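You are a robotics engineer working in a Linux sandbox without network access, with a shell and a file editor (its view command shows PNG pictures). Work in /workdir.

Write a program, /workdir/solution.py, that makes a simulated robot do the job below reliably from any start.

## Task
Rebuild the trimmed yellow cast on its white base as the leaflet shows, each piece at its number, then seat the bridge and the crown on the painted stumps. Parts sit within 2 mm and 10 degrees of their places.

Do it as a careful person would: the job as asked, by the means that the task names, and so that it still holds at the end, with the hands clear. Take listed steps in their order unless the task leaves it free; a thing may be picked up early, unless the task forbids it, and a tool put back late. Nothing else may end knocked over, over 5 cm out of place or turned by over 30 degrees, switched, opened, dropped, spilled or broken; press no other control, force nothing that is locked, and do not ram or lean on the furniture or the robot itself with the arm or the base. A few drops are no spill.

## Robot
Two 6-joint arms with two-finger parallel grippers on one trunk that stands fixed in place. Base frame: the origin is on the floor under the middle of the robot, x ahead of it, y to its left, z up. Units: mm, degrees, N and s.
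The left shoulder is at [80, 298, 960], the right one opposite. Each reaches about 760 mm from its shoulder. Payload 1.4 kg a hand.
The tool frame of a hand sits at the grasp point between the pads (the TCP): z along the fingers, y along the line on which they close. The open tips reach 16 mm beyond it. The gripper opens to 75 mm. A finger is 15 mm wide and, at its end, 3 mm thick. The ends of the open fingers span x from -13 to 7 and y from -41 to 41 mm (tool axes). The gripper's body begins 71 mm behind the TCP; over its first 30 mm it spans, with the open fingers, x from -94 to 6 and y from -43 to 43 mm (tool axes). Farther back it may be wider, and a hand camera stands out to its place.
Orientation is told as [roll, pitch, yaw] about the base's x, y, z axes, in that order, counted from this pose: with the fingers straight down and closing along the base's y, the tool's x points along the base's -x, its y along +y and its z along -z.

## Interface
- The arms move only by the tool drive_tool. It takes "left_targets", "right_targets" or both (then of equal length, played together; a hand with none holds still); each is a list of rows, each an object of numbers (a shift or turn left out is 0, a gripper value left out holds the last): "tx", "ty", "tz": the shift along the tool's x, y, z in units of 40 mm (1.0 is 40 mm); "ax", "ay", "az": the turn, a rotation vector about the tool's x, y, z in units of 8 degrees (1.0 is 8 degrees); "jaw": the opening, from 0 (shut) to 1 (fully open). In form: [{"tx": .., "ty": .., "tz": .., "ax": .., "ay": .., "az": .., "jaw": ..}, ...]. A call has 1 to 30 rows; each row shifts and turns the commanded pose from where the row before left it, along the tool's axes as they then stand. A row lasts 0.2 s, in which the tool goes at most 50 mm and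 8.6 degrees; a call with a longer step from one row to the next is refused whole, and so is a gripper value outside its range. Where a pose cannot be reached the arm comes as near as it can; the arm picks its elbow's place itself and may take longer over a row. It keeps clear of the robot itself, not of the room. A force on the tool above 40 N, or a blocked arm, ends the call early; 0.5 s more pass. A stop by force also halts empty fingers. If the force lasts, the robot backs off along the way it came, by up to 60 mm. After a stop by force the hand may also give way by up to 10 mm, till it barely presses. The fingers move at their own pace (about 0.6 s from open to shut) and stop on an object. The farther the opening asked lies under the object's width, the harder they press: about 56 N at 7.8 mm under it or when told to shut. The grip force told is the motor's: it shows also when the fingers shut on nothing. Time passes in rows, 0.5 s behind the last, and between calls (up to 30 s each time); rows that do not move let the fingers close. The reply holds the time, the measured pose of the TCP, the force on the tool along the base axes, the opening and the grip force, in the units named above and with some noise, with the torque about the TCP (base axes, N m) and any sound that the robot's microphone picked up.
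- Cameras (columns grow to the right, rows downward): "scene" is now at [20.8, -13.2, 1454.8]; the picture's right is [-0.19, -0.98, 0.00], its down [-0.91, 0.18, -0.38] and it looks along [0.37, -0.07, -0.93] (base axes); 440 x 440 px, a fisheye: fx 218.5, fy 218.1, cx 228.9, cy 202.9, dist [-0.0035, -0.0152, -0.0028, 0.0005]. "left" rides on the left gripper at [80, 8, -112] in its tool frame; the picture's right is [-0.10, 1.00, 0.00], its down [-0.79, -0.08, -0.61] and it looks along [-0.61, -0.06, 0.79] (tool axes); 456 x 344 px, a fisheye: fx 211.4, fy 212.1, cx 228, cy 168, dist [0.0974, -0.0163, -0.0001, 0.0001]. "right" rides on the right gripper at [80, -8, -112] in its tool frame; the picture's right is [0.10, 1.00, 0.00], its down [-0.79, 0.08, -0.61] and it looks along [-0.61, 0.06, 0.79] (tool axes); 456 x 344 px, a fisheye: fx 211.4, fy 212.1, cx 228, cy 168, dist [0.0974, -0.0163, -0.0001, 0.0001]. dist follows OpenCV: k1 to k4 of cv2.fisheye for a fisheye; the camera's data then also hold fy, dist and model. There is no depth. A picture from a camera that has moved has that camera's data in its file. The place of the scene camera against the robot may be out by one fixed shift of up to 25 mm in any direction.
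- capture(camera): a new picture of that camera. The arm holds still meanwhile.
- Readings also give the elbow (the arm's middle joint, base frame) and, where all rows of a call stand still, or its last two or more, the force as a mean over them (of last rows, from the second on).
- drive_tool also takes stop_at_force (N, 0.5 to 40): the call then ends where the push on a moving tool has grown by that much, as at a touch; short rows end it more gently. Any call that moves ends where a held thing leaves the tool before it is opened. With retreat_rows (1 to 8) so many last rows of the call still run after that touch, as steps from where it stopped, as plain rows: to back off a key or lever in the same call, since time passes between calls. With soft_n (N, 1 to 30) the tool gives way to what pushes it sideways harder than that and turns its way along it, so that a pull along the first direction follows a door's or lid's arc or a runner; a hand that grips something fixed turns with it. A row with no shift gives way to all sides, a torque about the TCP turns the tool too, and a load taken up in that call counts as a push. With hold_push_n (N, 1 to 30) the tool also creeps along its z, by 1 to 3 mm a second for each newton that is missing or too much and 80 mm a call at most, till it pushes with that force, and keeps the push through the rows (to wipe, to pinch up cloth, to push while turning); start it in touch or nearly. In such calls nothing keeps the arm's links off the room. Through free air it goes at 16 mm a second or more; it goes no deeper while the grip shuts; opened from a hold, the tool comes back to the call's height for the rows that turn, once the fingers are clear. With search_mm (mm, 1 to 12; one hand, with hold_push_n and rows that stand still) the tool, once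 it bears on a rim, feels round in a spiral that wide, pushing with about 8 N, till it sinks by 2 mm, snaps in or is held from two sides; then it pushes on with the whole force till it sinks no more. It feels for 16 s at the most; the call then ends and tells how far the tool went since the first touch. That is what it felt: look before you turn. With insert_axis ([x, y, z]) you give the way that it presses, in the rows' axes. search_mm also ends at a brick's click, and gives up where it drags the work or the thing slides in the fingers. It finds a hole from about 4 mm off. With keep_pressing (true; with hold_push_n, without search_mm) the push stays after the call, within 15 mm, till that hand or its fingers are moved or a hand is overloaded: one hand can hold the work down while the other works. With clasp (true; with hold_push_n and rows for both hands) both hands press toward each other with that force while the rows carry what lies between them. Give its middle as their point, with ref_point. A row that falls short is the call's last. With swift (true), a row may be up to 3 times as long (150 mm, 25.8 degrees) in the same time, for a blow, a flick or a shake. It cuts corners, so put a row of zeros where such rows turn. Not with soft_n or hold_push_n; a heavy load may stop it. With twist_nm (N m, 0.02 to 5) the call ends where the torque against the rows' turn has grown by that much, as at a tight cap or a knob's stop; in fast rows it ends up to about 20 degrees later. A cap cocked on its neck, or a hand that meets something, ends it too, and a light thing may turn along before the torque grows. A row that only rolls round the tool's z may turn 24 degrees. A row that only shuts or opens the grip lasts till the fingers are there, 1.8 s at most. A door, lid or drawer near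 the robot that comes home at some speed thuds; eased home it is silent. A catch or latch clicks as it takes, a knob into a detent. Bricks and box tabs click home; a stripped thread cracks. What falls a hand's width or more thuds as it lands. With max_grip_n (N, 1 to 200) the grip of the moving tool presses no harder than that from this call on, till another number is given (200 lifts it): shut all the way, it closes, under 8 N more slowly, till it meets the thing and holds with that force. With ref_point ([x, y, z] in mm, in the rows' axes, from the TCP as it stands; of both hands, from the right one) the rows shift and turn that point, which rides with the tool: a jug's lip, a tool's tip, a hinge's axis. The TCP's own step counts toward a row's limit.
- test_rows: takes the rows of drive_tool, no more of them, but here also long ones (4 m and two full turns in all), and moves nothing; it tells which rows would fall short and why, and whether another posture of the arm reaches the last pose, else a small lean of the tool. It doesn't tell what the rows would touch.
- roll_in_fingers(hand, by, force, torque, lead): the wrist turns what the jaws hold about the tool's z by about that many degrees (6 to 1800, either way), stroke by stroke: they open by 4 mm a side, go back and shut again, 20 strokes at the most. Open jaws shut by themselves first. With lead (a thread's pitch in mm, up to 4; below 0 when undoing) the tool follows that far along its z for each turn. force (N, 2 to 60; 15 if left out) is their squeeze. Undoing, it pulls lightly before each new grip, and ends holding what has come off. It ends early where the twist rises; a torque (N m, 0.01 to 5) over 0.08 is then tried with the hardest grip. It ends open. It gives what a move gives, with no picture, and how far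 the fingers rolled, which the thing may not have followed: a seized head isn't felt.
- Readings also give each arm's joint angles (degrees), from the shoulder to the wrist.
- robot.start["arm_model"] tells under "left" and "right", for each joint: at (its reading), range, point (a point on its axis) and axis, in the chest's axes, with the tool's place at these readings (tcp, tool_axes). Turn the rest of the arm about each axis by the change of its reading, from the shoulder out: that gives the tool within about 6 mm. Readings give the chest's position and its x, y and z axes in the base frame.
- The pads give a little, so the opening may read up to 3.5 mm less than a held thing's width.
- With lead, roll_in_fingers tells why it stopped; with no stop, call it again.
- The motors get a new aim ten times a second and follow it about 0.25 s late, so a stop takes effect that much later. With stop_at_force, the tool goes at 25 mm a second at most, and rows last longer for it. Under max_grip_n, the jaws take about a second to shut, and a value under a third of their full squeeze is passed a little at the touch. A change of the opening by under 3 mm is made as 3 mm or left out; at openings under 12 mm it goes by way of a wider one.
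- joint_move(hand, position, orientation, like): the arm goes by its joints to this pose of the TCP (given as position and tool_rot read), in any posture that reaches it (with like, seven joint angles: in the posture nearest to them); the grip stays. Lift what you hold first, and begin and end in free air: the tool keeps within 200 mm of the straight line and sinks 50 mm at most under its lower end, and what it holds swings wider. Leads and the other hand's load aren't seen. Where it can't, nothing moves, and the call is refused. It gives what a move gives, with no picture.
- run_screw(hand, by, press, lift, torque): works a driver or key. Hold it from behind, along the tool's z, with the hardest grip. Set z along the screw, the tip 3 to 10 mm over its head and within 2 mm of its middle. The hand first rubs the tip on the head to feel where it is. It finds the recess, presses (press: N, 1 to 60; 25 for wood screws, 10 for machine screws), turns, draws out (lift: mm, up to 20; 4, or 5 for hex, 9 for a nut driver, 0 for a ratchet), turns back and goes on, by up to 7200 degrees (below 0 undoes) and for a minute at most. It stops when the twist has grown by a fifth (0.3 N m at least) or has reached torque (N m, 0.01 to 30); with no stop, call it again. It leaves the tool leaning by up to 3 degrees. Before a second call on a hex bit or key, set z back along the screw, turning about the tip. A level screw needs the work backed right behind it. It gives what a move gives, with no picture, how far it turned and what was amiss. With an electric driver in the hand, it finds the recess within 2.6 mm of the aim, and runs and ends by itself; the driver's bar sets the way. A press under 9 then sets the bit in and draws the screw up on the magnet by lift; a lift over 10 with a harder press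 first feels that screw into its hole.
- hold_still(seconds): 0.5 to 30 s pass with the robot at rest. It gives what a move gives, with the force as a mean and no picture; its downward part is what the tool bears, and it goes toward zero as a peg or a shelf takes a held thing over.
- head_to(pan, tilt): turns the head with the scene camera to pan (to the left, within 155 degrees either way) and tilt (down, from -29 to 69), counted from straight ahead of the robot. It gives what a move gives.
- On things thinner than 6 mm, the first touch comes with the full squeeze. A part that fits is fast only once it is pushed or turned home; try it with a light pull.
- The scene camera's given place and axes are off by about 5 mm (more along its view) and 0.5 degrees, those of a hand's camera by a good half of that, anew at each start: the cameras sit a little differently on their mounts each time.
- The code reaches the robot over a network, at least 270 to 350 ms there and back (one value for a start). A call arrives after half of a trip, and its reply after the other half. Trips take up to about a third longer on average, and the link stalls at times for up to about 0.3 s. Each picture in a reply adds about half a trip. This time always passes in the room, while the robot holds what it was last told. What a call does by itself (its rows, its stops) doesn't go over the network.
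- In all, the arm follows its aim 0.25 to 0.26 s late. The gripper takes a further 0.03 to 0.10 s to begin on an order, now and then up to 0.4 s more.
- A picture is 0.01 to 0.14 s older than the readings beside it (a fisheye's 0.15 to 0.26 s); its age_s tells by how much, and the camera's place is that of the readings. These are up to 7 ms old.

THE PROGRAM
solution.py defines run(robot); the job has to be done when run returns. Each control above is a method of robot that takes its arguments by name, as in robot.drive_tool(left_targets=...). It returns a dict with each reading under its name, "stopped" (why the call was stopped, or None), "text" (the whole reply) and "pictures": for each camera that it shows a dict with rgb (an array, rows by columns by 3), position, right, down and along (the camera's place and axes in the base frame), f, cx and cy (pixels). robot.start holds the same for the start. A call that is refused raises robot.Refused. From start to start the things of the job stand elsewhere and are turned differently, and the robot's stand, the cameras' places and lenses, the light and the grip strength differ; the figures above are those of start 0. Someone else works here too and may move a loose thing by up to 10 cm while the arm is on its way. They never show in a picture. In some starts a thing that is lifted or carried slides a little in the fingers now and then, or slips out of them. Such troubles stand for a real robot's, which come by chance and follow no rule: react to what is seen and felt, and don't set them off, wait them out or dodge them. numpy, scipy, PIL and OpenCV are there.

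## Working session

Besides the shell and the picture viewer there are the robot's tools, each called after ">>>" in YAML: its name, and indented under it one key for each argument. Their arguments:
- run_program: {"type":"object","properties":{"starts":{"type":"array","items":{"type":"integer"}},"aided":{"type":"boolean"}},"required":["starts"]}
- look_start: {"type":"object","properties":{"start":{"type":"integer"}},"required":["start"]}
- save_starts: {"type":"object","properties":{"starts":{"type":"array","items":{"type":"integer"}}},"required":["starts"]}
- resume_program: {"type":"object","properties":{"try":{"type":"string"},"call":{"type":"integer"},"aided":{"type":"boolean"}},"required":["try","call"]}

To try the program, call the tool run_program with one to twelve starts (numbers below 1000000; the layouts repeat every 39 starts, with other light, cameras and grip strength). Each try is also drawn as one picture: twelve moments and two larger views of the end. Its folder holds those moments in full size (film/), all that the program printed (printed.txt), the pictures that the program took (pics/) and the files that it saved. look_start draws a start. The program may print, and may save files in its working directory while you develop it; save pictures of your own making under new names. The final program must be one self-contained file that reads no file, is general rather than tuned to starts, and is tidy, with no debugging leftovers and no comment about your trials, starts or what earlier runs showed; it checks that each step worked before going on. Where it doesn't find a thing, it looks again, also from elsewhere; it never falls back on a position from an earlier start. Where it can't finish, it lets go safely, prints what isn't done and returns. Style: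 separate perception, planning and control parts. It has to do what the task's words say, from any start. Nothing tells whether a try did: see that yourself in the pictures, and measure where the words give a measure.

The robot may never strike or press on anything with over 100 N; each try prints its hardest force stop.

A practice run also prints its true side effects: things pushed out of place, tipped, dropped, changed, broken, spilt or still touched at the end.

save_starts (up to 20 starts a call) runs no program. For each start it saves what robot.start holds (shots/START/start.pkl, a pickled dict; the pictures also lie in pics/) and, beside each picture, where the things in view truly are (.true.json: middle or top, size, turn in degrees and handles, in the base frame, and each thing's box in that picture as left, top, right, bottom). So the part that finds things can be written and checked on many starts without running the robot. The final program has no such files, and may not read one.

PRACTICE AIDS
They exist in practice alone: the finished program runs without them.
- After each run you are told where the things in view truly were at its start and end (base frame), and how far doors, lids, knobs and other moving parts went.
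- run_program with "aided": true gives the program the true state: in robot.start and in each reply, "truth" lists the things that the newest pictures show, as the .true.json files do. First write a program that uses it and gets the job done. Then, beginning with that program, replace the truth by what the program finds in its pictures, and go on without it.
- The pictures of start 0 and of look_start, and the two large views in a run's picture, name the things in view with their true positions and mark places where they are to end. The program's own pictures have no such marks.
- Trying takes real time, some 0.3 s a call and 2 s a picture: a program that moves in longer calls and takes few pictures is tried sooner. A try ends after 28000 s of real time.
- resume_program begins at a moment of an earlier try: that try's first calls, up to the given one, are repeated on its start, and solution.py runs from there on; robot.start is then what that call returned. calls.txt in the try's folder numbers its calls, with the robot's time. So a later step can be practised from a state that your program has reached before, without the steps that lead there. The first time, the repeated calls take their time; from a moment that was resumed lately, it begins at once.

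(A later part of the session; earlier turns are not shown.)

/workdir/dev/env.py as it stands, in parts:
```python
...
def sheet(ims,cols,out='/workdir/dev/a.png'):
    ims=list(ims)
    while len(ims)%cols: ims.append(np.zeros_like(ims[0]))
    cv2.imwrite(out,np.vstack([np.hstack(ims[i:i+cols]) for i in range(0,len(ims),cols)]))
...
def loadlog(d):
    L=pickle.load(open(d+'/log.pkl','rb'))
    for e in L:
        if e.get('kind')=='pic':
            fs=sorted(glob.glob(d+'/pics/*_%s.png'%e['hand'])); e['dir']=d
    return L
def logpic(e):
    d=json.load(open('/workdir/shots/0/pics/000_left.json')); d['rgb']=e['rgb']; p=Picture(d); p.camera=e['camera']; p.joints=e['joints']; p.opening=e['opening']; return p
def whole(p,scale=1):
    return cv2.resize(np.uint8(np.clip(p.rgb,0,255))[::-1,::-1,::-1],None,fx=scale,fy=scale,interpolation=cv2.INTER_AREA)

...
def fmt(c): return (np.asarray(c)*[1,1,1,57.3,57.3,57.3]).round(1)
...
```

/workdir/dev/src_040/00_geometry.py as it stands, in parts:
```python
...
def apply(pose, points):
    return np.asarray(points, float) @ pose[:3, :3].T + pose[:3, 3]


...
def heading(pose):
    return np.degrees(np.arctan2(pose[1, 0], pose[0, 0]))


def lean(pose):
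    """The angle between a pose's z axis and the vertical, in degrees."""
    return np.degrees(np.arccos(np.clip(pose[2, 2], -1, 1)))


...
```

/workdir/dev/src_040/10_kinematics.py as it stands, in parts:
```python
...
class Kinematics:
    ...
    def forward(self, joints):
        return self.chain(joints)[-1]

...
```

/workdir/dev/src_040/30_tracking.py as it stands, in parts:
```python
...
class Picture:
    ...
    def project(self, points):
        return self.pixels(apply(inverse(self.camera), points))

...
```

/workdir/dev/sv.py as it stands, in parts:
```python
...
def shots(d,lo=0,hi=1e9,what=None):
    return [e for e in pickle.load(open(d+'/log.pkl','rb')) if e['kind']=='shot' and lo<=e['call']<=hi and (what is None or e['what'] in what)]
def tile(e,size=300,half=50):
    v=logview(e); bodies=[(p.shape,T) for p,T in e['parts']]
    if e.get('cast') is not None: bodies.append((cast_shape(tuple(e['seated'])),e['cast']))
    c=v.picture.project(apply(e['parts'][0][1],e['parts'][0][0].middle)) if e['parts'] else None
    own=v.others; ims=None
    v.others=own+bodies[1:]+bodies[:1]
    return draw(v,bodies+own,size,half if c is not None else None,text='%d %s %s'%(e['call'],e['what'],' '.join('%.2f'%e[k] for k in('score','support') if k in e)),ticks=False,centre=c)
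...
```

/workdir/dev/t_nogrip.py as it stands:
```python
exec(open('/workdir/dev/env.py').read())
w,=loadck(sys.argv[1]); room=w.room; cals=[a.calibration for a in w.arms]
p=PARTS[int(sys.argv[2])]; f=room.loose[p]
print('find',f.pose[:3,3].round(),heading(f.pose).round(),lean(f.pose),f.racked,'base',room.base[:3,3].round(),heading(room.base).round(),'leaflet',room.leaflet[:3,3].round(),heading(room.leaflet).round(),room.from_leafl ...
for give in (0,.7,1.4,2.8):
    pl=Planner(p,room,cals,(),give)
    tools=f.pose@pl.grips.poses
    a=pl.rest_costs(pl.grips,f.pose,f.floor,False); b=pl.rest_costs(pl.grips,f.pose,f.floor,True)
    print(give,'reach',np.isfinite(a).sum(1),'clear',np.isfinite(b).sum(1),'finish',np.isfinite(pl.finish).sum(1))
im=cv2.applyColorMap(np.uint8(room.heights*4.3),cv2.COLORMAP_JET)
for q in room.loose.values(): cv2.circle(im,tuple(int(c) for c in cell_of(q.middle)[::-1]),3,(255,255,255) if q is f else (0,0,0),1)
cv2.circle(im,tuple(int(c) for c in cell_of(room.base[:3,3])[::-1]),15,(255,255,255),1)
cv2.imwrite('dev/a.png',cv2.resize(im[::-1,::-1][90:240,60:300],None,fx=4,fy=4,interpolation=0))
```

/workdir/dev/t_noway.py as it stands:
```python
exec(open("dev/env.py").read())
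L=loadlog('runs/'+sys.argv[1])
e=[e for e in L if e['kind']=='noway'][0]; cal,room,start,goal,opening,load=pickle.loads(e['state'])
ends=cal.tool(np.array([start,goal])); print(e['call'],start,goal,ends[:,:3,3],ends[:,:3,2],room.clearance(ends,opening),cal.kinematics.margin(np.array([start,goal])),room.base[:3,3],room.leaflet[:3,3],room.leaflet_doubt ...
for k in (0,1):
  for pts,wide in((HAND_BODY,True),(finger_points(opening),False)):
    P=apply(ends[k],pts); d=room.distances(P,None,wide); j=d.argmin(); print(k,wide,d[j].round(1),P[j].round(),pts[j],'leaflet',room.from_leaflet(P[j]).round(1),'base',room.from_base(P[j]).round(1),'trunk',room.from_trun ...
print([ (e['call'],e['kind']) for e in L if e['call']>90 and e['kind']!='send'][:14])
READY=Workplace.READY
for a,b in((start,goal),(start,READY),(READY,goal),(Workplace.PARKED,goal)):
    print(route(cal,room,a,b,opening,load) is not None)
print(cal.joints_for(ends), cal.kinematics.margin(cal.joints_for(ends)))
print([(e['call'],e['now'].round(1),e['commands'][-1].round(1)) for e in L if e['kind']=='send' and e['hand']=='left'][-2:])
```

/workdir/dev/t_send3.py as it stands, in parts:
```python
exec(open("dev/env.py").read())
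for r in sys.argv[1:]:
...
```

```bash
cd /workdir && python - <<'E'
import cv2,numpy as np,glob
ims=[]
for s in (12,1,3,14):
    f=sorted(glob.glob(f'runs/040_start{s}/film/*.png'))[-1]; im=cv2.imread(f); print(im.shape); ims.append(im)
cv2.imwrite('dev/a.png',np.vstack([np.hstack(ims[:2]),np.hstack(ims[2:])]))
E
python dev/t_nogrip.py runs/040_start12/ck_6.pkl 6; cp dev/a.png dev/b.png;  python dev/t_nogrip.py runs/040_start1/ck_5.pkl 5; python - <<'E'
import cv2,numpy as np
cv2.imwrite('/workdir/dev/a.png',cv2.resize(np.vstack([cv2.imread('/workdir/dev/b.png'),cv2.imread('/workdir/dev/a.png')]),None,fx=.75,fy=.75))
E
```

```text
(400, 640, 3)
(400, 640, 3)
(400, 640, 3)
(400, 640, 3)
find [ 611. -183.  745.] -175.0 90.0 False base [501. -55. 794.] -44.0 leaflet [592.   9. 740.] -49.0 101.49473604932541
0 reach [0 0] clear [0 0] finish [ 2 35]
0.7 reach [0 0] clear [0 0] finish [ 4 41]
1.4 reach [0 0] clear [0 0] finish [ 5 52]
2.8 reach [0 0] clear [0 0] finish [11 95]
find [ 652. -123.  750.] -106.0 8.537736462515939e-07 False base [498. -71. 794.] 134.0 leaflet [641. -36. 740.] -47.0 39.73901345707537
0 reach [ 0 44] clear [0 0] finish [38 30]
0.7 reach [ 0 57] clear [0 0] finish [52 43]
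1.4 reach [ 0 63] clear [0 0] finish [55 50]
2.8 reach [  0 136] clear [ 0 11] finish [93 92]
```

View /workdir/dev/a.png

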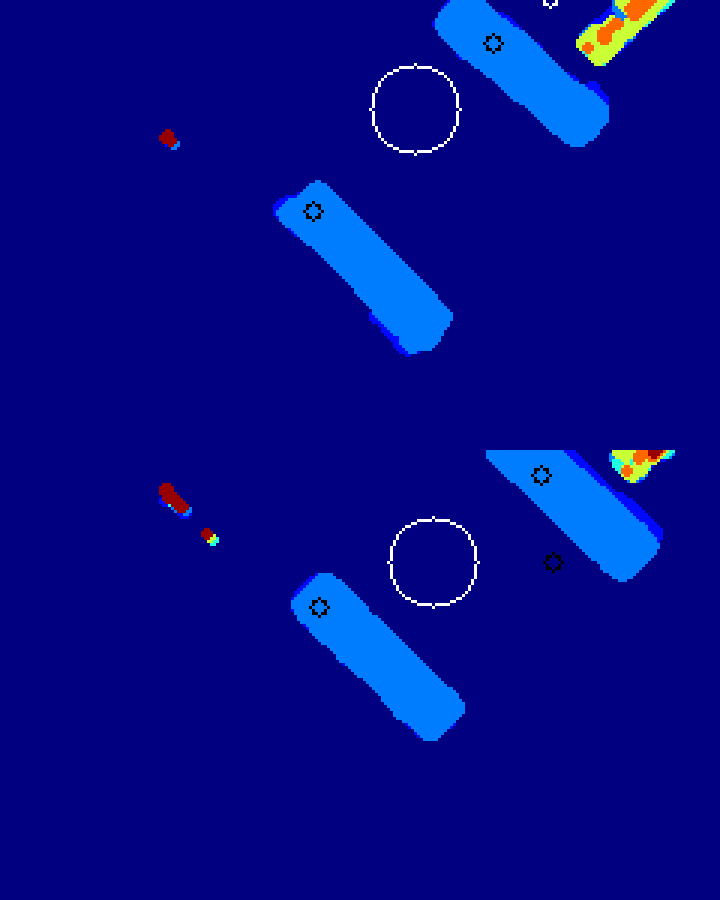

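View /workdir/runs/040_start12/film.png

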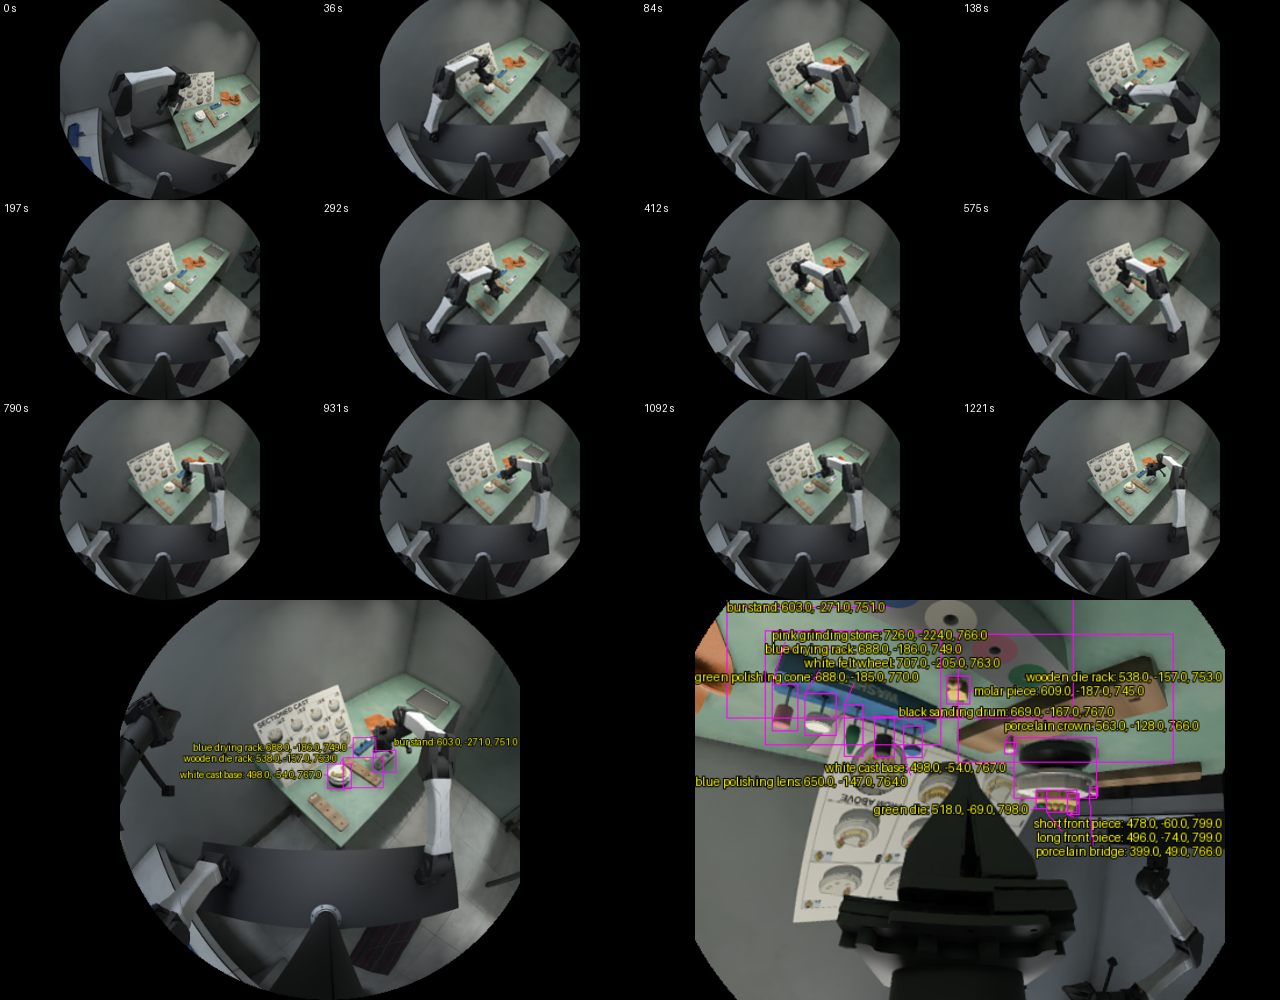

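```bash
cd /workdir && cat > dev/t_ng2.py <<'E'
exec(open("dev/env.py").read())
ims=[]
for s,lo,hi in ((1,0,9999),(3,542,9999),(14,330,9999),(16,200,420),(11,400,9999)):
    L=loadlog('runs/040_start%d'%s)
    ex=[e for e in L if e['kind']=='examine' and lo<e['call']<hi]
    sh=[e for e in L if e['kind']=='shot' and lo<e['call']<hi]
    print(s,[(e['call'],e['point'].round().tolist(),e['finds'][0][0][:5] if e['finds'] else None,round(e['finds'][0][2],2) if e['finds'] else 0) for e in ex][-8:])
    for e in ex[-2:]:
        rgb,cam,op,tool=e['views'][0]; p=logpic(dict(rgb=rgb,camera=cam,joints=None,opening=op))
        im=whole(p).copy(); uv=p.project(e['point'][None])[0]; cv2.circle(im,(int(455-uv[0]),int(343-uv[1])),25,(255,0,255),1); cv2.putText(im,'%d %d'%(s,e['call']),(5,15),0,.5,(0,255,255)); ims.append(im[:300,28:428])
sheet(ims,4)
E
python dev/t_ng2.py
```

```text
1 [(95, [391.0, -99.0, 757.0], 'blue ', np.float64(0.98)), (98, [391.0, -96.0, 754.0], 'blue ', np.float64(1.14)), (101, [586.0, -183.0, 766.0], 'crown', np.float64(1.03)), (103, [584.0, -181.0, 766.0], 'crown', np.float64(1.04)), (105, [460.0, 36.0, 766.0], 'bridg', np.float64(1.01)), (108, [455.0, 41.0, 766.0], 'bridg', np.float64(0.91)), (429, [652.0, -105.0, 746.0], 'green', np.float64(1.19)), (431, [652.0, -105.0, 745.0], 'green', np.float64(1.33))]
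3 [(603, [553.0, -75.0, 746.0], 'molar', np.float64(1.35)), (606, [559.0, -76.0, 748.0], 'molar', np.float64(1.24))]
14 [(347, [472.0, -93.0, 746.0], 'long ', np.float64(1.43)), (350, [473.0, -85.0, 749.0], 'long ', np.float64(1.41))]
16 [(252, [439.0, -114.0, 757.0], None, 0), (256, [349.0, -39.0, 757.0], 'gap p', np.float64(1.04)), (259, [356.0, -51.0, 747.0], 'gap p', np.float64(1.18)), (322, [445.0, -267.0, 757.0], 'blue ', np.float64(0.99)), (324, [449.0, -269.0, 754.0], 'blue ', np.float64(0.96)), (370, [445.0, -207.0, 746.0], 'blue ', np.float64(1.04)), (373, [448.0, -209.0, 743.0], 'blue ', np.float64(1.07)), (375, [449.0, -208.0, 745.0], 'blue ', np.float64(1.01))]
11 [(714, [461.0, 97.0, 754.0], 'green', np.float64(0.6)), (716, [448.0, 78.0, 757.0], 'green', np.float64(0.67)), (719, [450.0, 86.0, 754.0], 'green', np.float64(0.53)), (721, [469.0, 105.0, 757.0], 'green', np.float64(0.5)), (723, [463.0, 99.0, 757.0], 'green', np.float64(0.47)), (725, [451.0, 87.0, 757.0], 'green', np.float64(0.52)), (727, [445.0, 72.0, 757.0], 'green', np.float64(0.53)), (729, [706.0, -9.0, 757.0], 'green', np.float64(0.18))]
```

View /workdir/dev/a.png

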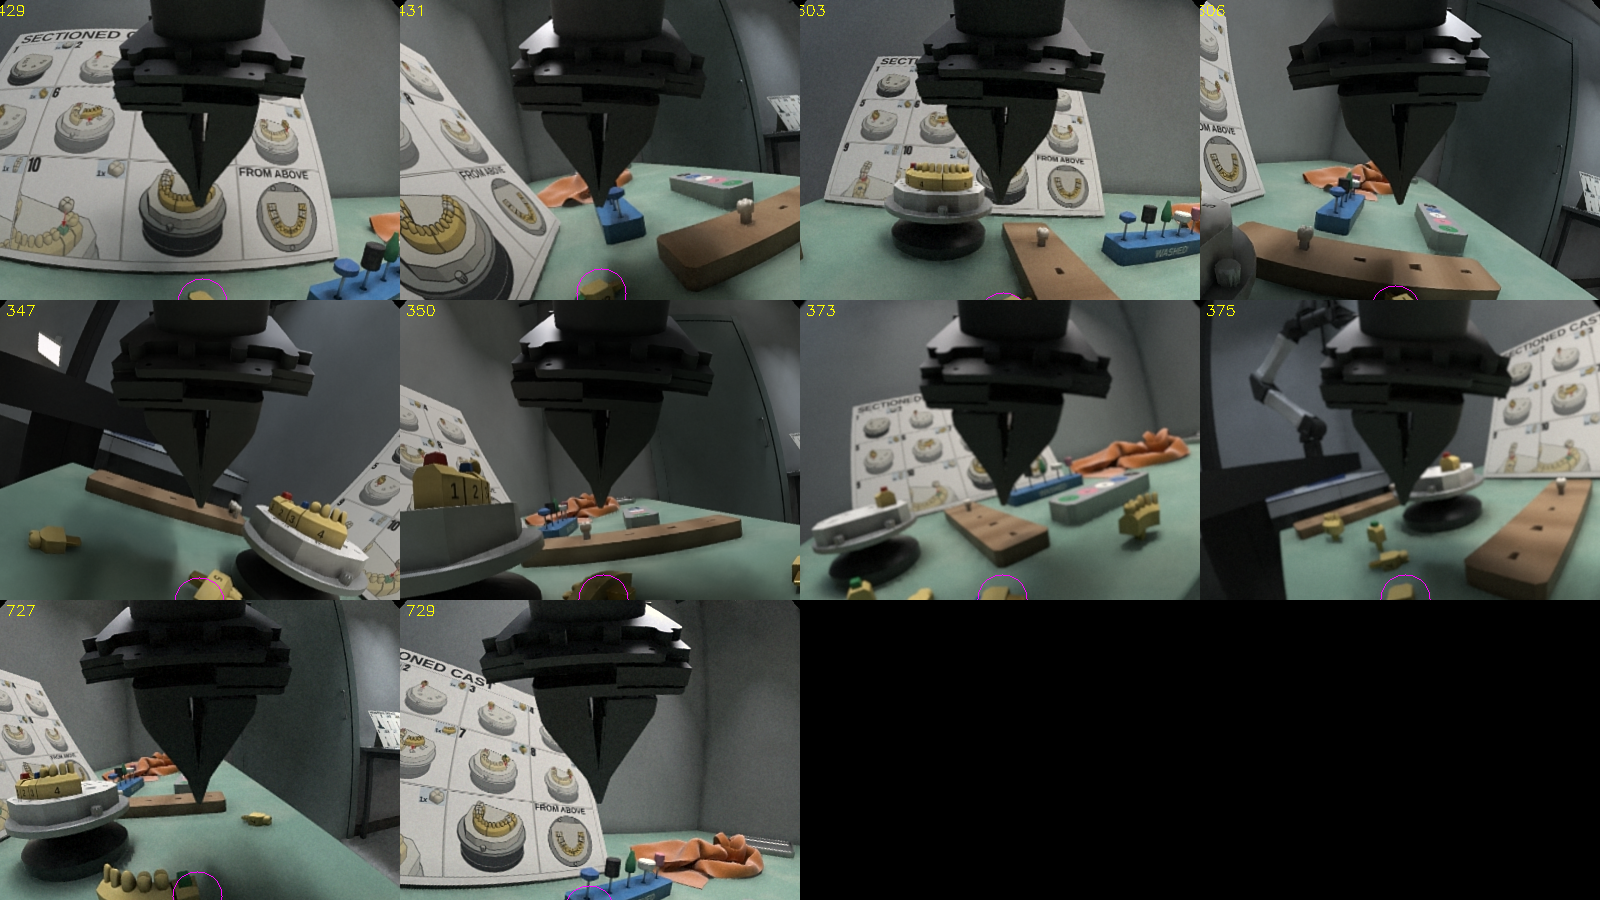

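```bash
cd /workdir && python - <<'E'
exec(open("dev/env.py").read())
for s,cs in ((9,(373,374,375,376)),(14,(328,329,330,331))):
    L=loadlog('runs/040_start%d'%s); K=Kinematics('right')
    for e in L:
        if e['kind']=='send' and e['call'] in cs:
            c=e['commands']; print(s,e['call'],e['by'],e['was'].round(),e['now'].round(),'J3',c[:,2].round()[:16],'z',K.forward(c)[:,2,3].round()[:16])
E
sed -n '/CK 5/,$p' runs/040_start11/say.txt | cut -c1-400 | head -20; python dev/t_noway.py 040_start9 2>&1 | head -9
```

```text
9 373 set_fingers [32. 70. 32. 74. 89. 56.] [32. 69. 33. 74. 89. 56.] J3 [31. 31. 31. 31.] z [818. 818. 818. 818.]
9 374 glide [32. 69. 33. 74. 89. 56.] [32. 81. 19. 81. 87. 54.] J3 [31. 32. 31. 29. 27. 24. 22. 21. 21. 22.] z [818. 817. 821. 827. 832. 838. 840. 840. 840. 843.]
14 328 glide [ 26.  44.  89.  40. 109.  69.] [ 26.  42.  88.  43. 109.  69.] J3 [89. 88. 88. 88. 87. 87. 87. 88.] z [787. 795. 798. 803. 806. 808. 808. 800.]
14 330 glide [ 26.  42.  88.  43. 109.  69.] [26. 44. 74. 53. 98. 36.] J3 [88. 87. 85. 83. 81. 78. 76. 74. 71. 69. 66. 64. 62. 59. 57. 55.] z [800. 815. 829. 822. 825. 828. 832. 835. 839. 842. 845. 849. 852. 855. 858. 862.]
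362 CK 5
379 pick green die left tilt -30 off 0.3 tries 3 [0.2 -0.2 0.8] w 14.0 13.2 sc 1.25 sank [-0.3 0.1 0.1]
399 in  [3. -3.1 9.9] [1. -0.1 6.5] P[0.6 -0.4 6.2] P[0.5 -0.5 5.6] P[0.4 -0.3 5.4] aim [-0.5 0.1 10.] h 5.3 [1.7 1. -1.1]
407 check [5.7 -0.3 0.6 -0.2] 0.84
410 check [5.8 0.9 0.5 -0.1] 0.75
410
433 pick green die left tilt -30 off 1.3 tries 2 [0.8 0.6 0.7] w 14.0 13.4 sc 1.03 sank [0.9 1.1 0.9]
439 slid [1.6 0.1 0.8 -1.3 -0.2 0.1]
443 put 0 1 [0.7 1.1 6.7 0. -0.1 1.4] 0.5
449
492
540 survey anew
631 survey anew
729 cpu 141 t None
67 [37.91 70.24 32.63 31.59 87.4  18.15] [ 34.96  35.93 112.35  -9.23  97.72   7.46] [[ 566.89 -125.27  860.67]
 [ 460.15   37.04  795.35]] [[ 0.56 -0.49 -0.67]
 [ 0.64 -0.28 -0.72]] [array([54.82, 17.5 ]), array([66.58, 16.31])] [10.63 57.65] [469.92 -42.03 794.  ] [577.42 -23.03 740.  ] 8.0
0 True 54.8 [454. -44. 849.] [100.  24. -94.] leaflet 130.8 base 54.8 trunk 289.0
0 False 66.6 [ 562. -117.  858.] [ 6.5   6.23 -5.  ] leaflet 114.2 base 66.6 trunk 397.2
1 True 17.5 [325.  70. 794.] [100. -24. -94.] leaflet 110.9 base 131.4 trunk 159.8
1 False 16.3 [472.  26. 809.] [-20.14  -5.15   1.  ] leaflet 56.1 base 16.3 trunk 307.0
[(92, 'examine'), (94, 'examine'), (97, 'examine'), (100, 'examine'), (102, 'examine'), (104, 'examine'), (106, 'examine'), (108, 'examine'), (111, 'examine'), (115, 'shot'), (117, 'shot'), (119, 'lower'), (120, 'shot'), (122, 'shot')]
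False
```

```bash
cd /workdir && cat dev/sv.py; python dev/sv.py 040_start11 380 470 - 24 50 | tail -3
```

```text
exec(open('/workdir/dev/env.py').read())
def logview(e):
    d=json.load(open('/workdir/shots/0/pics/000_left.json')); d['rgb']=cv2.imdecode(e['rgb'],1); p=Picture(d)
    p.focal,p.centre,p.distortion,p.camera,p.joints,p.opening=e['focal'],e['centre'],e['dist'],e['camera'],e['joints'],e['opening']
    return View(p,p.camera,[(fingers(e['opening']),e['tool'])])
def shots(d,lo=0,hi=1e9,what=None):
    return [e for e in pickle.load(open(d+'/log.pkl','rb')) if e['kind']=='shot' and lo<=e['call']<=hi and (what is None or e['what'] in what)]
def tile(e,size=300,half=50):
    v=logview(e); bodies=[(p.shape,T) for p,T in e['parts']]
    if e.get('cast') is not None: bodies.append((cast_shape(tuple(e['seated'])),e['cast']))
    c=v.picture.project(apply(e['parts'][0][1],e['parts'][0][0].middle)) if e['parts'] else None
    own=v.others; ims=None
    v.others=own+bodies[1:]+bodies[:1]
    return draw(v,bodies+own,size,half if c is not None else None,text='%d %s %s'%(e['call'],e['what'],' '.join('%.2f'%e[k] for k in('score','support') if k in e)),ticks=False,centre=c)
if sys.argv[0].endswith('sv.py'):
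    d=glob.glob('/workdir/runs/%s*'%sys.argv[1])[0]; a=sys.argv[2:]
    E=shots(d,float(a[0]) if a else 0,float(a[1]) if len(a)>1 else 1e9,a[2].split(',') if len(a)>2 and a[2]!='-' else None)
    n=int(a[3]) if len(a)>3 else 15
    E=[E[k] for k in np.unique(np.linspace(0,len(E)-1,n).round().astype(int))]
    sheet([tile(e,half=float(a[4]) if len(a)>4 else 50) for e in E],min(5,len(E)))
```

View /workdir/dev/a.png

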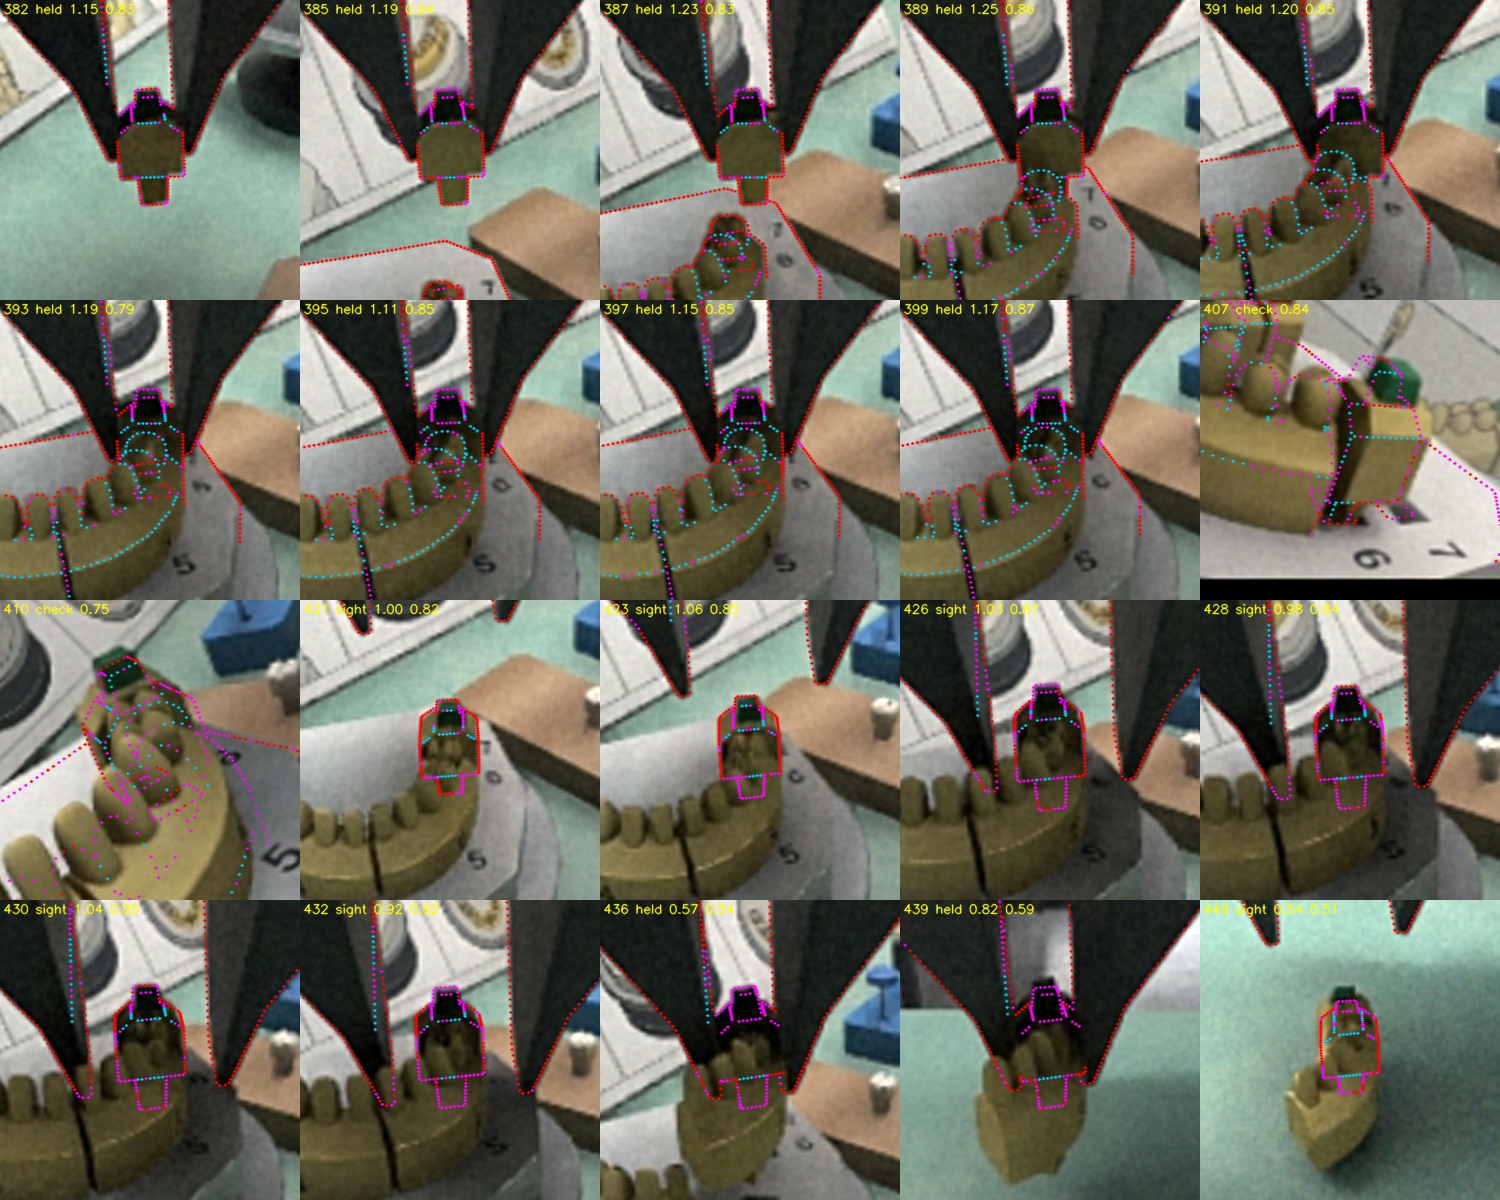

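```bash
cd /workdir && cat src/47_following.py; sed -n 408,422p runs/040_start11/calls.txt | cut -c1-130; python - <<'E'
exec(open("dev/env.py").read())
L=loadlog('runs/040_start11')
for e in L:
    if e['kind']=='shot' and 398<e['call']<424:
        print(e['call'],e['what'],fmt(e['d']),[(t['name'][:6],t['centre'],t['yaw'],t['tilt']) for t in e['truth'] or [] if t['name'][:5] in('green','long ') and 'polish' not in t['name']])
E
python dev/t_noway.py 040_start9 2>&1 | tail -7 | head -5
```

```text
# ======================================================================================
# Perception: following a part into the fingers and onto its seat.
# ======================================================================================

def in_frame(view, frame, more=()):
    """A view in another frame, with more bodies that may hide things."""
    bodies = [(shape, inverse(frame) @ pose) for shape, pose in list(view.others) + list(more)]
    return replace(view, camera=inverse(frame) @ view.camera, others=bodies)


def track_held(view, part, held, down):
    """Fits a held part in a view in the tool's frame. Returns the fit, its score, and whether the part has slid.

    One view hardly tells how far off a part is, or how it is pitched. So only a shift across the
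    line of sight shows a slide, which is taken to go mostly downward.
    """
    steady = fit_shape(part.shape, held, information((0.4, 0.4, 0.4), (1.0, 0.6, 2.0)), [view], (3, 2))
    options = [(agreement(part, steady, [view]), 0.0, steady)]
    across, down = unit(np.cross((0, 1, 0), apply(held, part.middle) - view.camera[:3, 3])), unit(down * [1, 0, 1])
    spread = np.diag([1.0, 0.3, 1.0]) + 9 * np.outer(down, down)
    prior = information(1.0, (1.0, 0.6, 2.0))
    prior[:3, :3] = np.linalg.inv(spread)
    for slide, angle in itertools.product((0, -3, 3, -6, 6), (0,) if steady.support > 0.35 or part is CROWN else (0, -14, 14, -28, 28)):
        turned = shift(*PAD_MIDDLE) @ turn("y", angle) @ shift(*-PAD_MIDDLE) @ held
        guess = shift(*slide * spread @ across / (across @ spread @ across)) @ turned
        fit = fit_shape(part.shape, guess, prior, [view], (4, 3, 2), turned)
        seen = abs(change_between(held, fit.pose)[:3] @ across)
        score = agreement(part, fit, [view]) if seen > 1.2 or angle else 0.0
        if score > 0.8:
            options.append((score, 0.1 + 0.01 * seen + 0.25 * bool(angle), fit))
    score, doubt, fit = max(options, key=lambda option: option[0] - option[1])
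    note(kind='held',steady=(steady.support,options[0][0],change_between(held,steady.pose)),free=[(s,d,f.support,change_between(held,f.pose)) for s,d,f in options[1:]]) #DEV
    return fit, score, doubt > 0


def fit_seated(views, base, part, seated):
    """Fits a part where it should sit. Returns its pose in the frame of its seat, and how well that agrees."""
    others, local = [other for other in seated if other is not part], []
    for view in (replace(view, steadiness=information(1e-3, 1e-3)) for view in views):
        fit = follow_base(in_frame(view, np.eye(4), [(part.shape, base @ part.seat)]), base, others, 3.5)
        if fit.support > 0.5:
            local.append(in_frame(view, fit.pose @ part.seat, [(cast_shape(tuple(others)), fit.pose)]))
            local[-1].steadiness = information(0.04, 0.1)
    if not local:
        raise BaseMoved("the base is not where it was")
    prior = information((0.02, 0.02, 2.0), (0.3, 2.0 if part is BRIDGE else 0.3, 0.3))
    fits = [fit_shape(part.shape, shift(0, 0, height), prior, local, (4, 3, 2)) for height in np.linspace(0, part.entry, 4)]
    scores = [agreement(part, fit, local) - 0.004 * fit.pose[2, 3] for fit in fits]
    return fits[np.argmax(scores)].pose, max(scores)


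def strays(view, base, seated):
    """The points over the base where a view shows yellow that does not belong there, the largest first."""
    points = apply(base, level_grid((0, 0), 50, 1, 5))
    pixels = view.picture.project(points)
    known = view.meets([(cast_shape(tuple(seated)), base)] + view.others, pixels.reshape(-1, 2))[1].reshape(pixels.shape[:2])
    bare = cv2.erode(np.uint8(np.isin(known, ("white", "hidden")) & view.picture.covers(pixels)), disc(2)) > 0
    crowd, spots = ndimage.uniform_filter(np.float32(bare & (view.picture.sample(pixels, view.picture.map_of("yellow")) > 0.4)), 9), []
    while crowd.max() > 0.35 and len(spots) < 3:
        spots.append(points[np.unravel_index(crowd.argmax(), crowd.shape)])
        crowd[np.linalg.norm(points - spots[-1], axis=2) < 16] = 0
    return spots


def sits_right(offset, score, height=1.1, angle=7.0):
    """Whether a fit on its seat shows a part there, no higher or more askew than that."""
    return score > 0.85 and offset[2, 3] < height and separation(np.eye(4), offset)[1] < angle
408 904.0 s drive_tool
409 909.2 s drive_tool
410 909.5 s capture
411 911.4 s joint_move
412 913.4 s drive_tool
413 917.5 s drive_tool
414 917.8 s capture
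415 922.1 s drive_tool
416 922.4 s capture
417 928.4 s drive_tool
418 928.7 s capture
419 934.4 s drive_tool
420 935.4 s joint_move
421 935.7 s capture
422 938.2 s drive_tool
399 held [-0.1 -0.  -0.2 -0.1 -0.5  1.5] [('long f', [553.0, 80.0, 799.0], -28.0, 0), ('green ', [574.0, 74.0, 804.0], -177.0, 2)]
407 check [ 0.   0.   5.7 -0.3  0.6 -0.2] [('long f', [553.0, 80.0, 799.0], -28.0, 0), ('green ', [574.0, 74.0, 804.0], -178.0, 2)]
410 check [-0.  -0.   5.8  0.9  0.5 -0.1] [('long f', [553.0, 80.0, 799.0], -28.0, 0), ('green ', [574.0, 74.0, 804.0], -178.0, 2)]
421 sight [-1.7 -2.7 -2.9  0.3  0.1 -5.7] [('long f', [553.0, 80.0, 799.0], -28.0, 0), ('green ', [574.0, 74.0, 804.0], -178.0, 2)]
423 sight [ 1.   1.2 -3.2  0.5 -0.  -3. ] [('long f', [553.0, 80.0, 799.0], -28.0, 0), ('green ', [574.0, 74.0, 804.0], -178.0, 2)]
False
True
True
True
[[ 37.91  70.24  32.63  31.59  87.4   18.15]
```

```bash
cd /workdir && python - <<'E'
exec(open("dev/env.py").read())
L=loadlog('runs/040_start9'); K=Kinematics('right')
print([e['call'] for e in L if e['kind']=='noway'])
for e in L:
    if e['kind']=='send' and e['call']>373: print(e['call'],e['hand'],e['by'],e['now'].round(),K.forward(e['now'])[:3,3].round(),e['commands'][-1].round())
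E
sed -n '/CK 5/,$p' runs/040_start9/say.txt | cut -c1-200 | head -12; sed -n '/CK 1/,$p' runs/040_start16/say.txt | cut -c1-230 | grep -v check | head -60
```

```text
[67, 406]
374 right glide [32. 81. 19. 81. 87. 54.] [462.   3. 783.] [32. 72. 22. 84. 89. 56.]
377 right glide [32. 68. 24. 73. 86. 54.] [501.  29. 872.] [32. 77. 22. 85. 87. 54.]
379 right glide [ 18.  26. 113.  30.  66.  -1.] [ 362. -130.  820.] [ 18.  25. 114.  26.  65.  -1.]
381 right glide [ 46.  34. 102.  42. 112.  29.] [337. -74. 808.] [ 46.  34. 101.  39. 113.  29.]
383 right glide [ 34.  42.  87.  66.  70. -70.] [340. -93. 818.] [ 33.  42.  87.  64.  70. -70.]
385 right glide [  2. -40.  91.  43.  92.  -1.] [ 303. -299. 1301.] [ -0. -44.  97.  39.  90.   0.]
386 left glide [  55.   37.   99.   30.   72. -107.] [320.  89. 805.] [  55.   37.   97.   30.   72. -107.]
388 left glide [ 54.  33. 112.  -6.  81. -10.] [328.  94. 804.] [ 53.  33. 111.  -5.  81. -10.]
390 left glide [ -1. -45.  97.  40.  89.   0.] [ 290. -303. 1295.] [ -0. -44.  97.  39.  90.   0.]
391 right glide [ 28.  25. 127.  -1.  46. -71.] [368. -38. 811.] [ 28.  26. 126.  -4.  47. -71.]
393 right glide [  1. -40.  92.  42.  91.  -1.] [ 302. -298. 1300.] [ -0. -44.  97.  39.  90.   0.]
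394 left glide [ 51.  45.  89.   9.  84. -37.] [409. 114. 803.] [ 51.  46.  88.  10.  85. -37.]
396 left glide [ 60.  49.  80.  36. 146.  82.] [405.  77. 830.] [ 60.  49.  78.  36. 146.  82.]
398 left glide [ -1. -45.  97.  39.  89.   0.] [ 291. -301. 1294.] [ -0. -44.  97.  39.  90.  -0.]
399 right glide [  24.   31.  113.   30.   40. -104.] [370. -56. 812.] [  24.   32.  112.   27.   40. -103.]
401 right glide [ 31.  33. 109.  19.  46. -63.] [371.  -8. 812.] [ 32.  34. 109.  16.  47. -62.]
403 right glide [  2. -40.  91.  42.  92.  -1.] [ 302. -299. 1304.] [ -0. -44.  97.  39.  90.   0.]
404 left glide [ 42.  46.  96. -10.  62. -23.] [429. 112. 806.] [ 42.  46.  96. -10.  62. -22.]
406 left glide [ -1. -44.  97.  39.  89.  -0.] [ 294. -302. 1293.] [ -0. -44.  97.  39.  90.   0.]
408 right set_fingers [  2. -40.  91.  42.  92.  -1.] [ 301. -298. 1304.] [  2. -40.  91.  42.  92.  -1.]
409 right set_fingers [  2. -40.  91.  42.  92.  -1.] [ 302. -299. 1303.] [  2. -40.  91.  42.  92.  -1.]
411 right set_fingers [  2. -40.  91.  42.  92.  -1.] [ 302. -298. 1303.] [  2. -40.  91.  42.  92.  -1.]
412 right set_fingers [  2. -40.  91.  42.  92.  -1.] [ 302. -298. 1303.] [  2. -40.  91.  42.  92.  -1.]
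414 right set_fingers [  2. -40.  91.  42.  92.  -1.] [ 302. -298. 1303.] [  2. -40.  91.  42.  92.  -1.]
415 right set_fingers [  2. -40.  91.  42.  92.  -1.] [ 302. -298. 1303.] [  2. -40.  91.  42.  92.  -1.]
417 right set_fingers [  2. -40.  91.  42.  92.  -1.] [ 302. -298. 1304.] [  2. -40.  91.  42.  92.  -1.]
418 right set_fingers [  2. -40.  91.  42.  92.  -1.] [ 302. -298. 1304.] [  2. -40.  91.  42.  92.  -1.]
303 CK 5
315 pick green die right tilt 0 off -0.8 tries 0 [-0.2 0. 1.] w 14.0 13.3 sc 1.01 sank [-0.4 -0.1 0.1]
325 put 0 1 [0.8 0.6 1.1 0. 0.1 0.3] -0.7
345 pick green die right tilt 0 off 1.2 tries 1 [-0.8 -0. 0.] w 14.0 13.3 sc 1.34 sank [1.4 1.2 0.5]
369 in  [1.9 -4.8 10.2] [-1.3 -5. 10.1] [-0.8 -1.7 10.] [0.2 -1.8 9.7] [-0.5 -0.1 0.5] P[-0.1 0.6 0.4] P[-0.2 0.3 0.4] aim [0.3 0.1 10.] h 0.2 [1.3 1. 2.6]
375
406 via ready
406
409 via ready
409
412 via ready
412
169 CK 1
188 pick gap piece right tilt 0 off 0.9 tries 2 [-0.8 1.2 0.6] w 10.7 13.3 sc 1.07 sank [-0.2 -0.2 0.3]
188
225 pick gap piece right tilt -22 off 1.0 tries 0 [-1.9 -0.5 0.4] w 10.9 12.9 sc 1.19 sank [0. -0. 0.3]
225
269 pick gap piece right tilt -22 off None tries 1 [0.2 -0.5 -0.2] w 14.0 12.9 sc 1.06 sank [0.1 0.1 0.6]
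295 in  [2.1 -3.1 10.2] [0.2 0.1 11.4] [-2.2 -0.1 10.4] [0.1 0.2 11.] [-4. -0.2 5.9] P[-3.7 -0.1 3.4] P[-3.6 0.1 1.9] P[-2.8 -0.3 0.9] aim [-1.3 0.1 10.7] h -0.1 [-1.7 0.9 3.]
302 CK 2
306
339 pick blue die right tilt 0 off 0.7 tries 2 [-0. -0.5 -0.5] w 14.0 12.9 sc 1.25 sank [-0.2 -0.1 0.1]
349 put 0 1 [-1.4 0.2 1.4 0.1 0.1 0.] 0.1
355
375
388
401
427 pick blue die right tilt 7 off 0.7 tries 1 [0.8 0.7 0.2] w 14.0 12.9 sc 0.85 sank [0. 0. 0.3]
438 put 90 1 [-0.2 0.3 2.2 -0. -0. 0.] -0.4
444
473 pick blue die right tilt 37 off 1.8 tries 0 [-0.6 -0.1 0.6] w 14.0 13.1 sc 0.85 sank [-0.5 0.1 -0.3]
484 put 0 2 [0.8 0.1 1.3 0.2 -0.5 -0.4] -0.2
501 pick blue die right tilt -15 off 1.2 tries 0 [-0.2 0.7 -0.6] w 14.0 13.1 sc 1.31 sank [0.8 0.2 0.1]
525 in  [2.5 -3.5 9.8] [-1.3 1.4 10.2] [-0.3 -0.1 5.9] P[-0.8 -0.1 0.3] P[-0.4 -0. -0.] aim [-0.3 -0.1 10.] h -0.2 [-0.7 0.7 3.1]
532 CK 3
543 pick short front piece right tilt 0 off 1.4 tries 0 [-0.2 0.4 -0.1] w 15.3 14.8 sc 1.22 sank [-0. -0. 0.1]
563 in  [2.8 -4. 11.2] [-0.4 1.7 11.2] [-0.1 -0.4 5.6] P[-0.3 -0.3 1.7] P[-0.2 -0.3 1.2] aim [-0.7 -0.1 11.2] h -0.1 [-0.1 0.6 0.3]
571 CK 4
585 pick long front piece right tilt -7 off 1.0 tries 1 [1. 0.5 0.6] w 15.1 14.4 sc 1.24 sank [0.1 0.3 -0.1]
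611 in  [2.4 -5. 10.5] [1.6 0.6 9.5] [1.5 0.4 10.1] [-0.4 -0.6 3.2] P[-0.8 -0.6 0.2] P[-0.7 -0.4 0.5] aim [0.1 0.1 10.1] h 0.3 [1.5 0.3 0.5]
618 CK 5
626 pick green die right tilt -7 off None tries 0 [-0.3 -1.1 1.1] w 14.0 13.1 sc 0.95 sank [0. 0. 0.2]
646 in  [2.8 -2.5 11.6] [1.2 -0.6 7.8] P[1.3 -0.7 1.9] P[1.7 -0.5 1.9] aim [1.1 0.1 11.4] h 0.2 [-0.7 -0.8 -1.2]
653 CK 6
668 pick molar piece right tilt -7 off 1.3 tries 1 [0.2 1.1 0.4] w 14.0 13.1 sc 1.28 sank [0.6 0.2 0.1]
678 put 90 1 [1.7 1. 2. 0. -0.3 0.1] -0.6
695 pick molar piece right tilt 37 off 1.7 tries 0 [0.7 -0.4 0.5] w 14.0 12.9 sc 1.10 sank [-0.1 -0. -0.3]
707 put 0 2 [0.6 -0.7 1.9 0.1 -0.1 0.5] -0.6
725 pick molar piece right tilt 0 off 0.8 tries 0 [-1.3 0.4 -0.6] w 14.0 13.5 sc 1.17 sank [-0.1 -0. -0.2]
745 in  [1.8 -2.7 11.3] [2.6 -0.4 11.3] [0.8 -0.5 3.8] P[0.6 -0.5 2.] P[1.3 -0.5 1.8] aim [0.7 0.1 11.3] h 0.3 [-0.9 -0.8 -0.7]
752 CK 7
763
763 cpu 183 t None
```

```bash
cd /workdir && sed -i "s/e\['kind'\]=='noway'\]\[0\]/e['kind']=='noway'][-1]/" dev/t_noway.py && python dev/t_noway.py 040_start9 2>&1 | head -13 | cut -c1-200; python - <<'E'
exec(open("dev/sv.py").read())
E=shots('runs/040_start16',169,270,['sight'])
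A=[E[k] for k in (0,3,6,10,len(E)-1)]
E=shots('runs/040_start16',300,445,['sight']); print([(e['call'],round(e['score'],2)) for e in E])
A+=[e for e in E if e['call']<310 or 350<e['call']<410 or e['call']>440][:4]
A+=shots('runs/040_start16',753,770,['sight'])[:1]
for e in A: print(e['call'],[(t['name'][:6],t['centre'],t['yaw'],t['tilt']) for t in e['truth'] or [] if t['name'].endswith(e['parts'][0][0].name)],apply(e['parts'][0][1],e['parts'][0][0].middle).round(),heading(e['parts'][0][1]).round(),lean(e['parts'][0][1]).round())
sheet([tile(e,half=50) for e in A],5)
E
```

```text
406 [  1.79 -39.81  91.28  42.1   92.31  -0.8 ] [ 45.58  65.31  44.35  65.52  87.99 -53.99] [[ 308.85 -302.24 1279.14]
 [ 444.36   27.84  797.87]] [[ 0.99 -0.04 -0.14]
 [-0.   -0.   -1.  ]] [array([271.75,  24.74]), array([350.33,  15.32])] [40.19 19.48] [469.92 -42.03 794.  ] [577.42 -23.03 740.  ] 8.0
0 True 271.7 [ 203. -281. 1192.] [100.  24. -94.] leaflet 600.7 base 397.7 trunk 271.7
0 False 350.3 [ 324. -301. 1270.] [ 6.5   2.55 16.  ] leaflet 540.8 base 476.3 trunk 350.3
1 True 24.7 [469. 129. 869.] [-94. -45. -71.] leaflet 24.7 base 119.3 trunk 303.5
1 False 15.3 [452.  23. 803.] [ 6.5  -6.23 -5.  ] leaflet 67.6 base 15.3 trunk 286.8
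[(92, 'examine'), (94, 'examine'), (97, 'examine'), (100, 'examine'), (102, 'examine'), (104, 'examine'), (106, 'examine'), (108, 'examine'), (111, 'examine'), (115, 'shot'), (117, 'shot'), (119, 'low
False
True
False
False
[[  1.79 -39.8   91.28  42.1   92.31  -0.8 ]
[(306, np.float64(0.45)), (327, np.float64(0.57)), (329, np.float64(0.72)), (332, np.float64(1.25)), (334, np.float64(1.24)), (336, np.float64(1.01)), (338, np.float64(1.09)), (355, np.float64(0.13)), (417, np.float64(0.92)), (419, np.float64(0.89)), (422, np.float64(0.85)), (424, np.float64(0.83)), (426, np.float64(0.91)), (444, np.float64(0.84))]
172 [('gap pi', [343.0, -40.0, 756.0], 131.0, 6)] [ 423. -166.  745.] 124.0 90.0
178 [('gap pi', [343.0, -40.0, 756.0], 131.0, 6)] [ 420. -170.  753.] 132.0 90.0
185 [('gap pi', [343.0, -40.0, 756.0], 131.0, 6)] [ 421. -168.  748.] 122.0 90.0
217 [('gap pi', [343.0, -40.0, 756.0], 131.0, 6)] [ 412. -173.  757.] 102.0 90.0
268 [('gap pi', [343.0, -40.0, 756.0], 131.0, 6)] [349. -39. 757.] 130.0 1.0
306 [('blue d', [440.0, -267.0, 754.0], -160.0, 0)] [ 443. -267.  754.] -160.0 0.0
355 [('blue d', [441.0, -206.0, 743.0], 7.0, 90)] [ 445. -211.  751.] 97.0 0.0
444 [('blue d', [443.0, -222.0, 743.0], 176.0, 90)] [ 448. -225.  744.] 173.0 90.0
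763 [('porcel', [382.0, 44.0, 766.0], -42.0, 0)] [384.  47. 771.] -40.0 0.0
```

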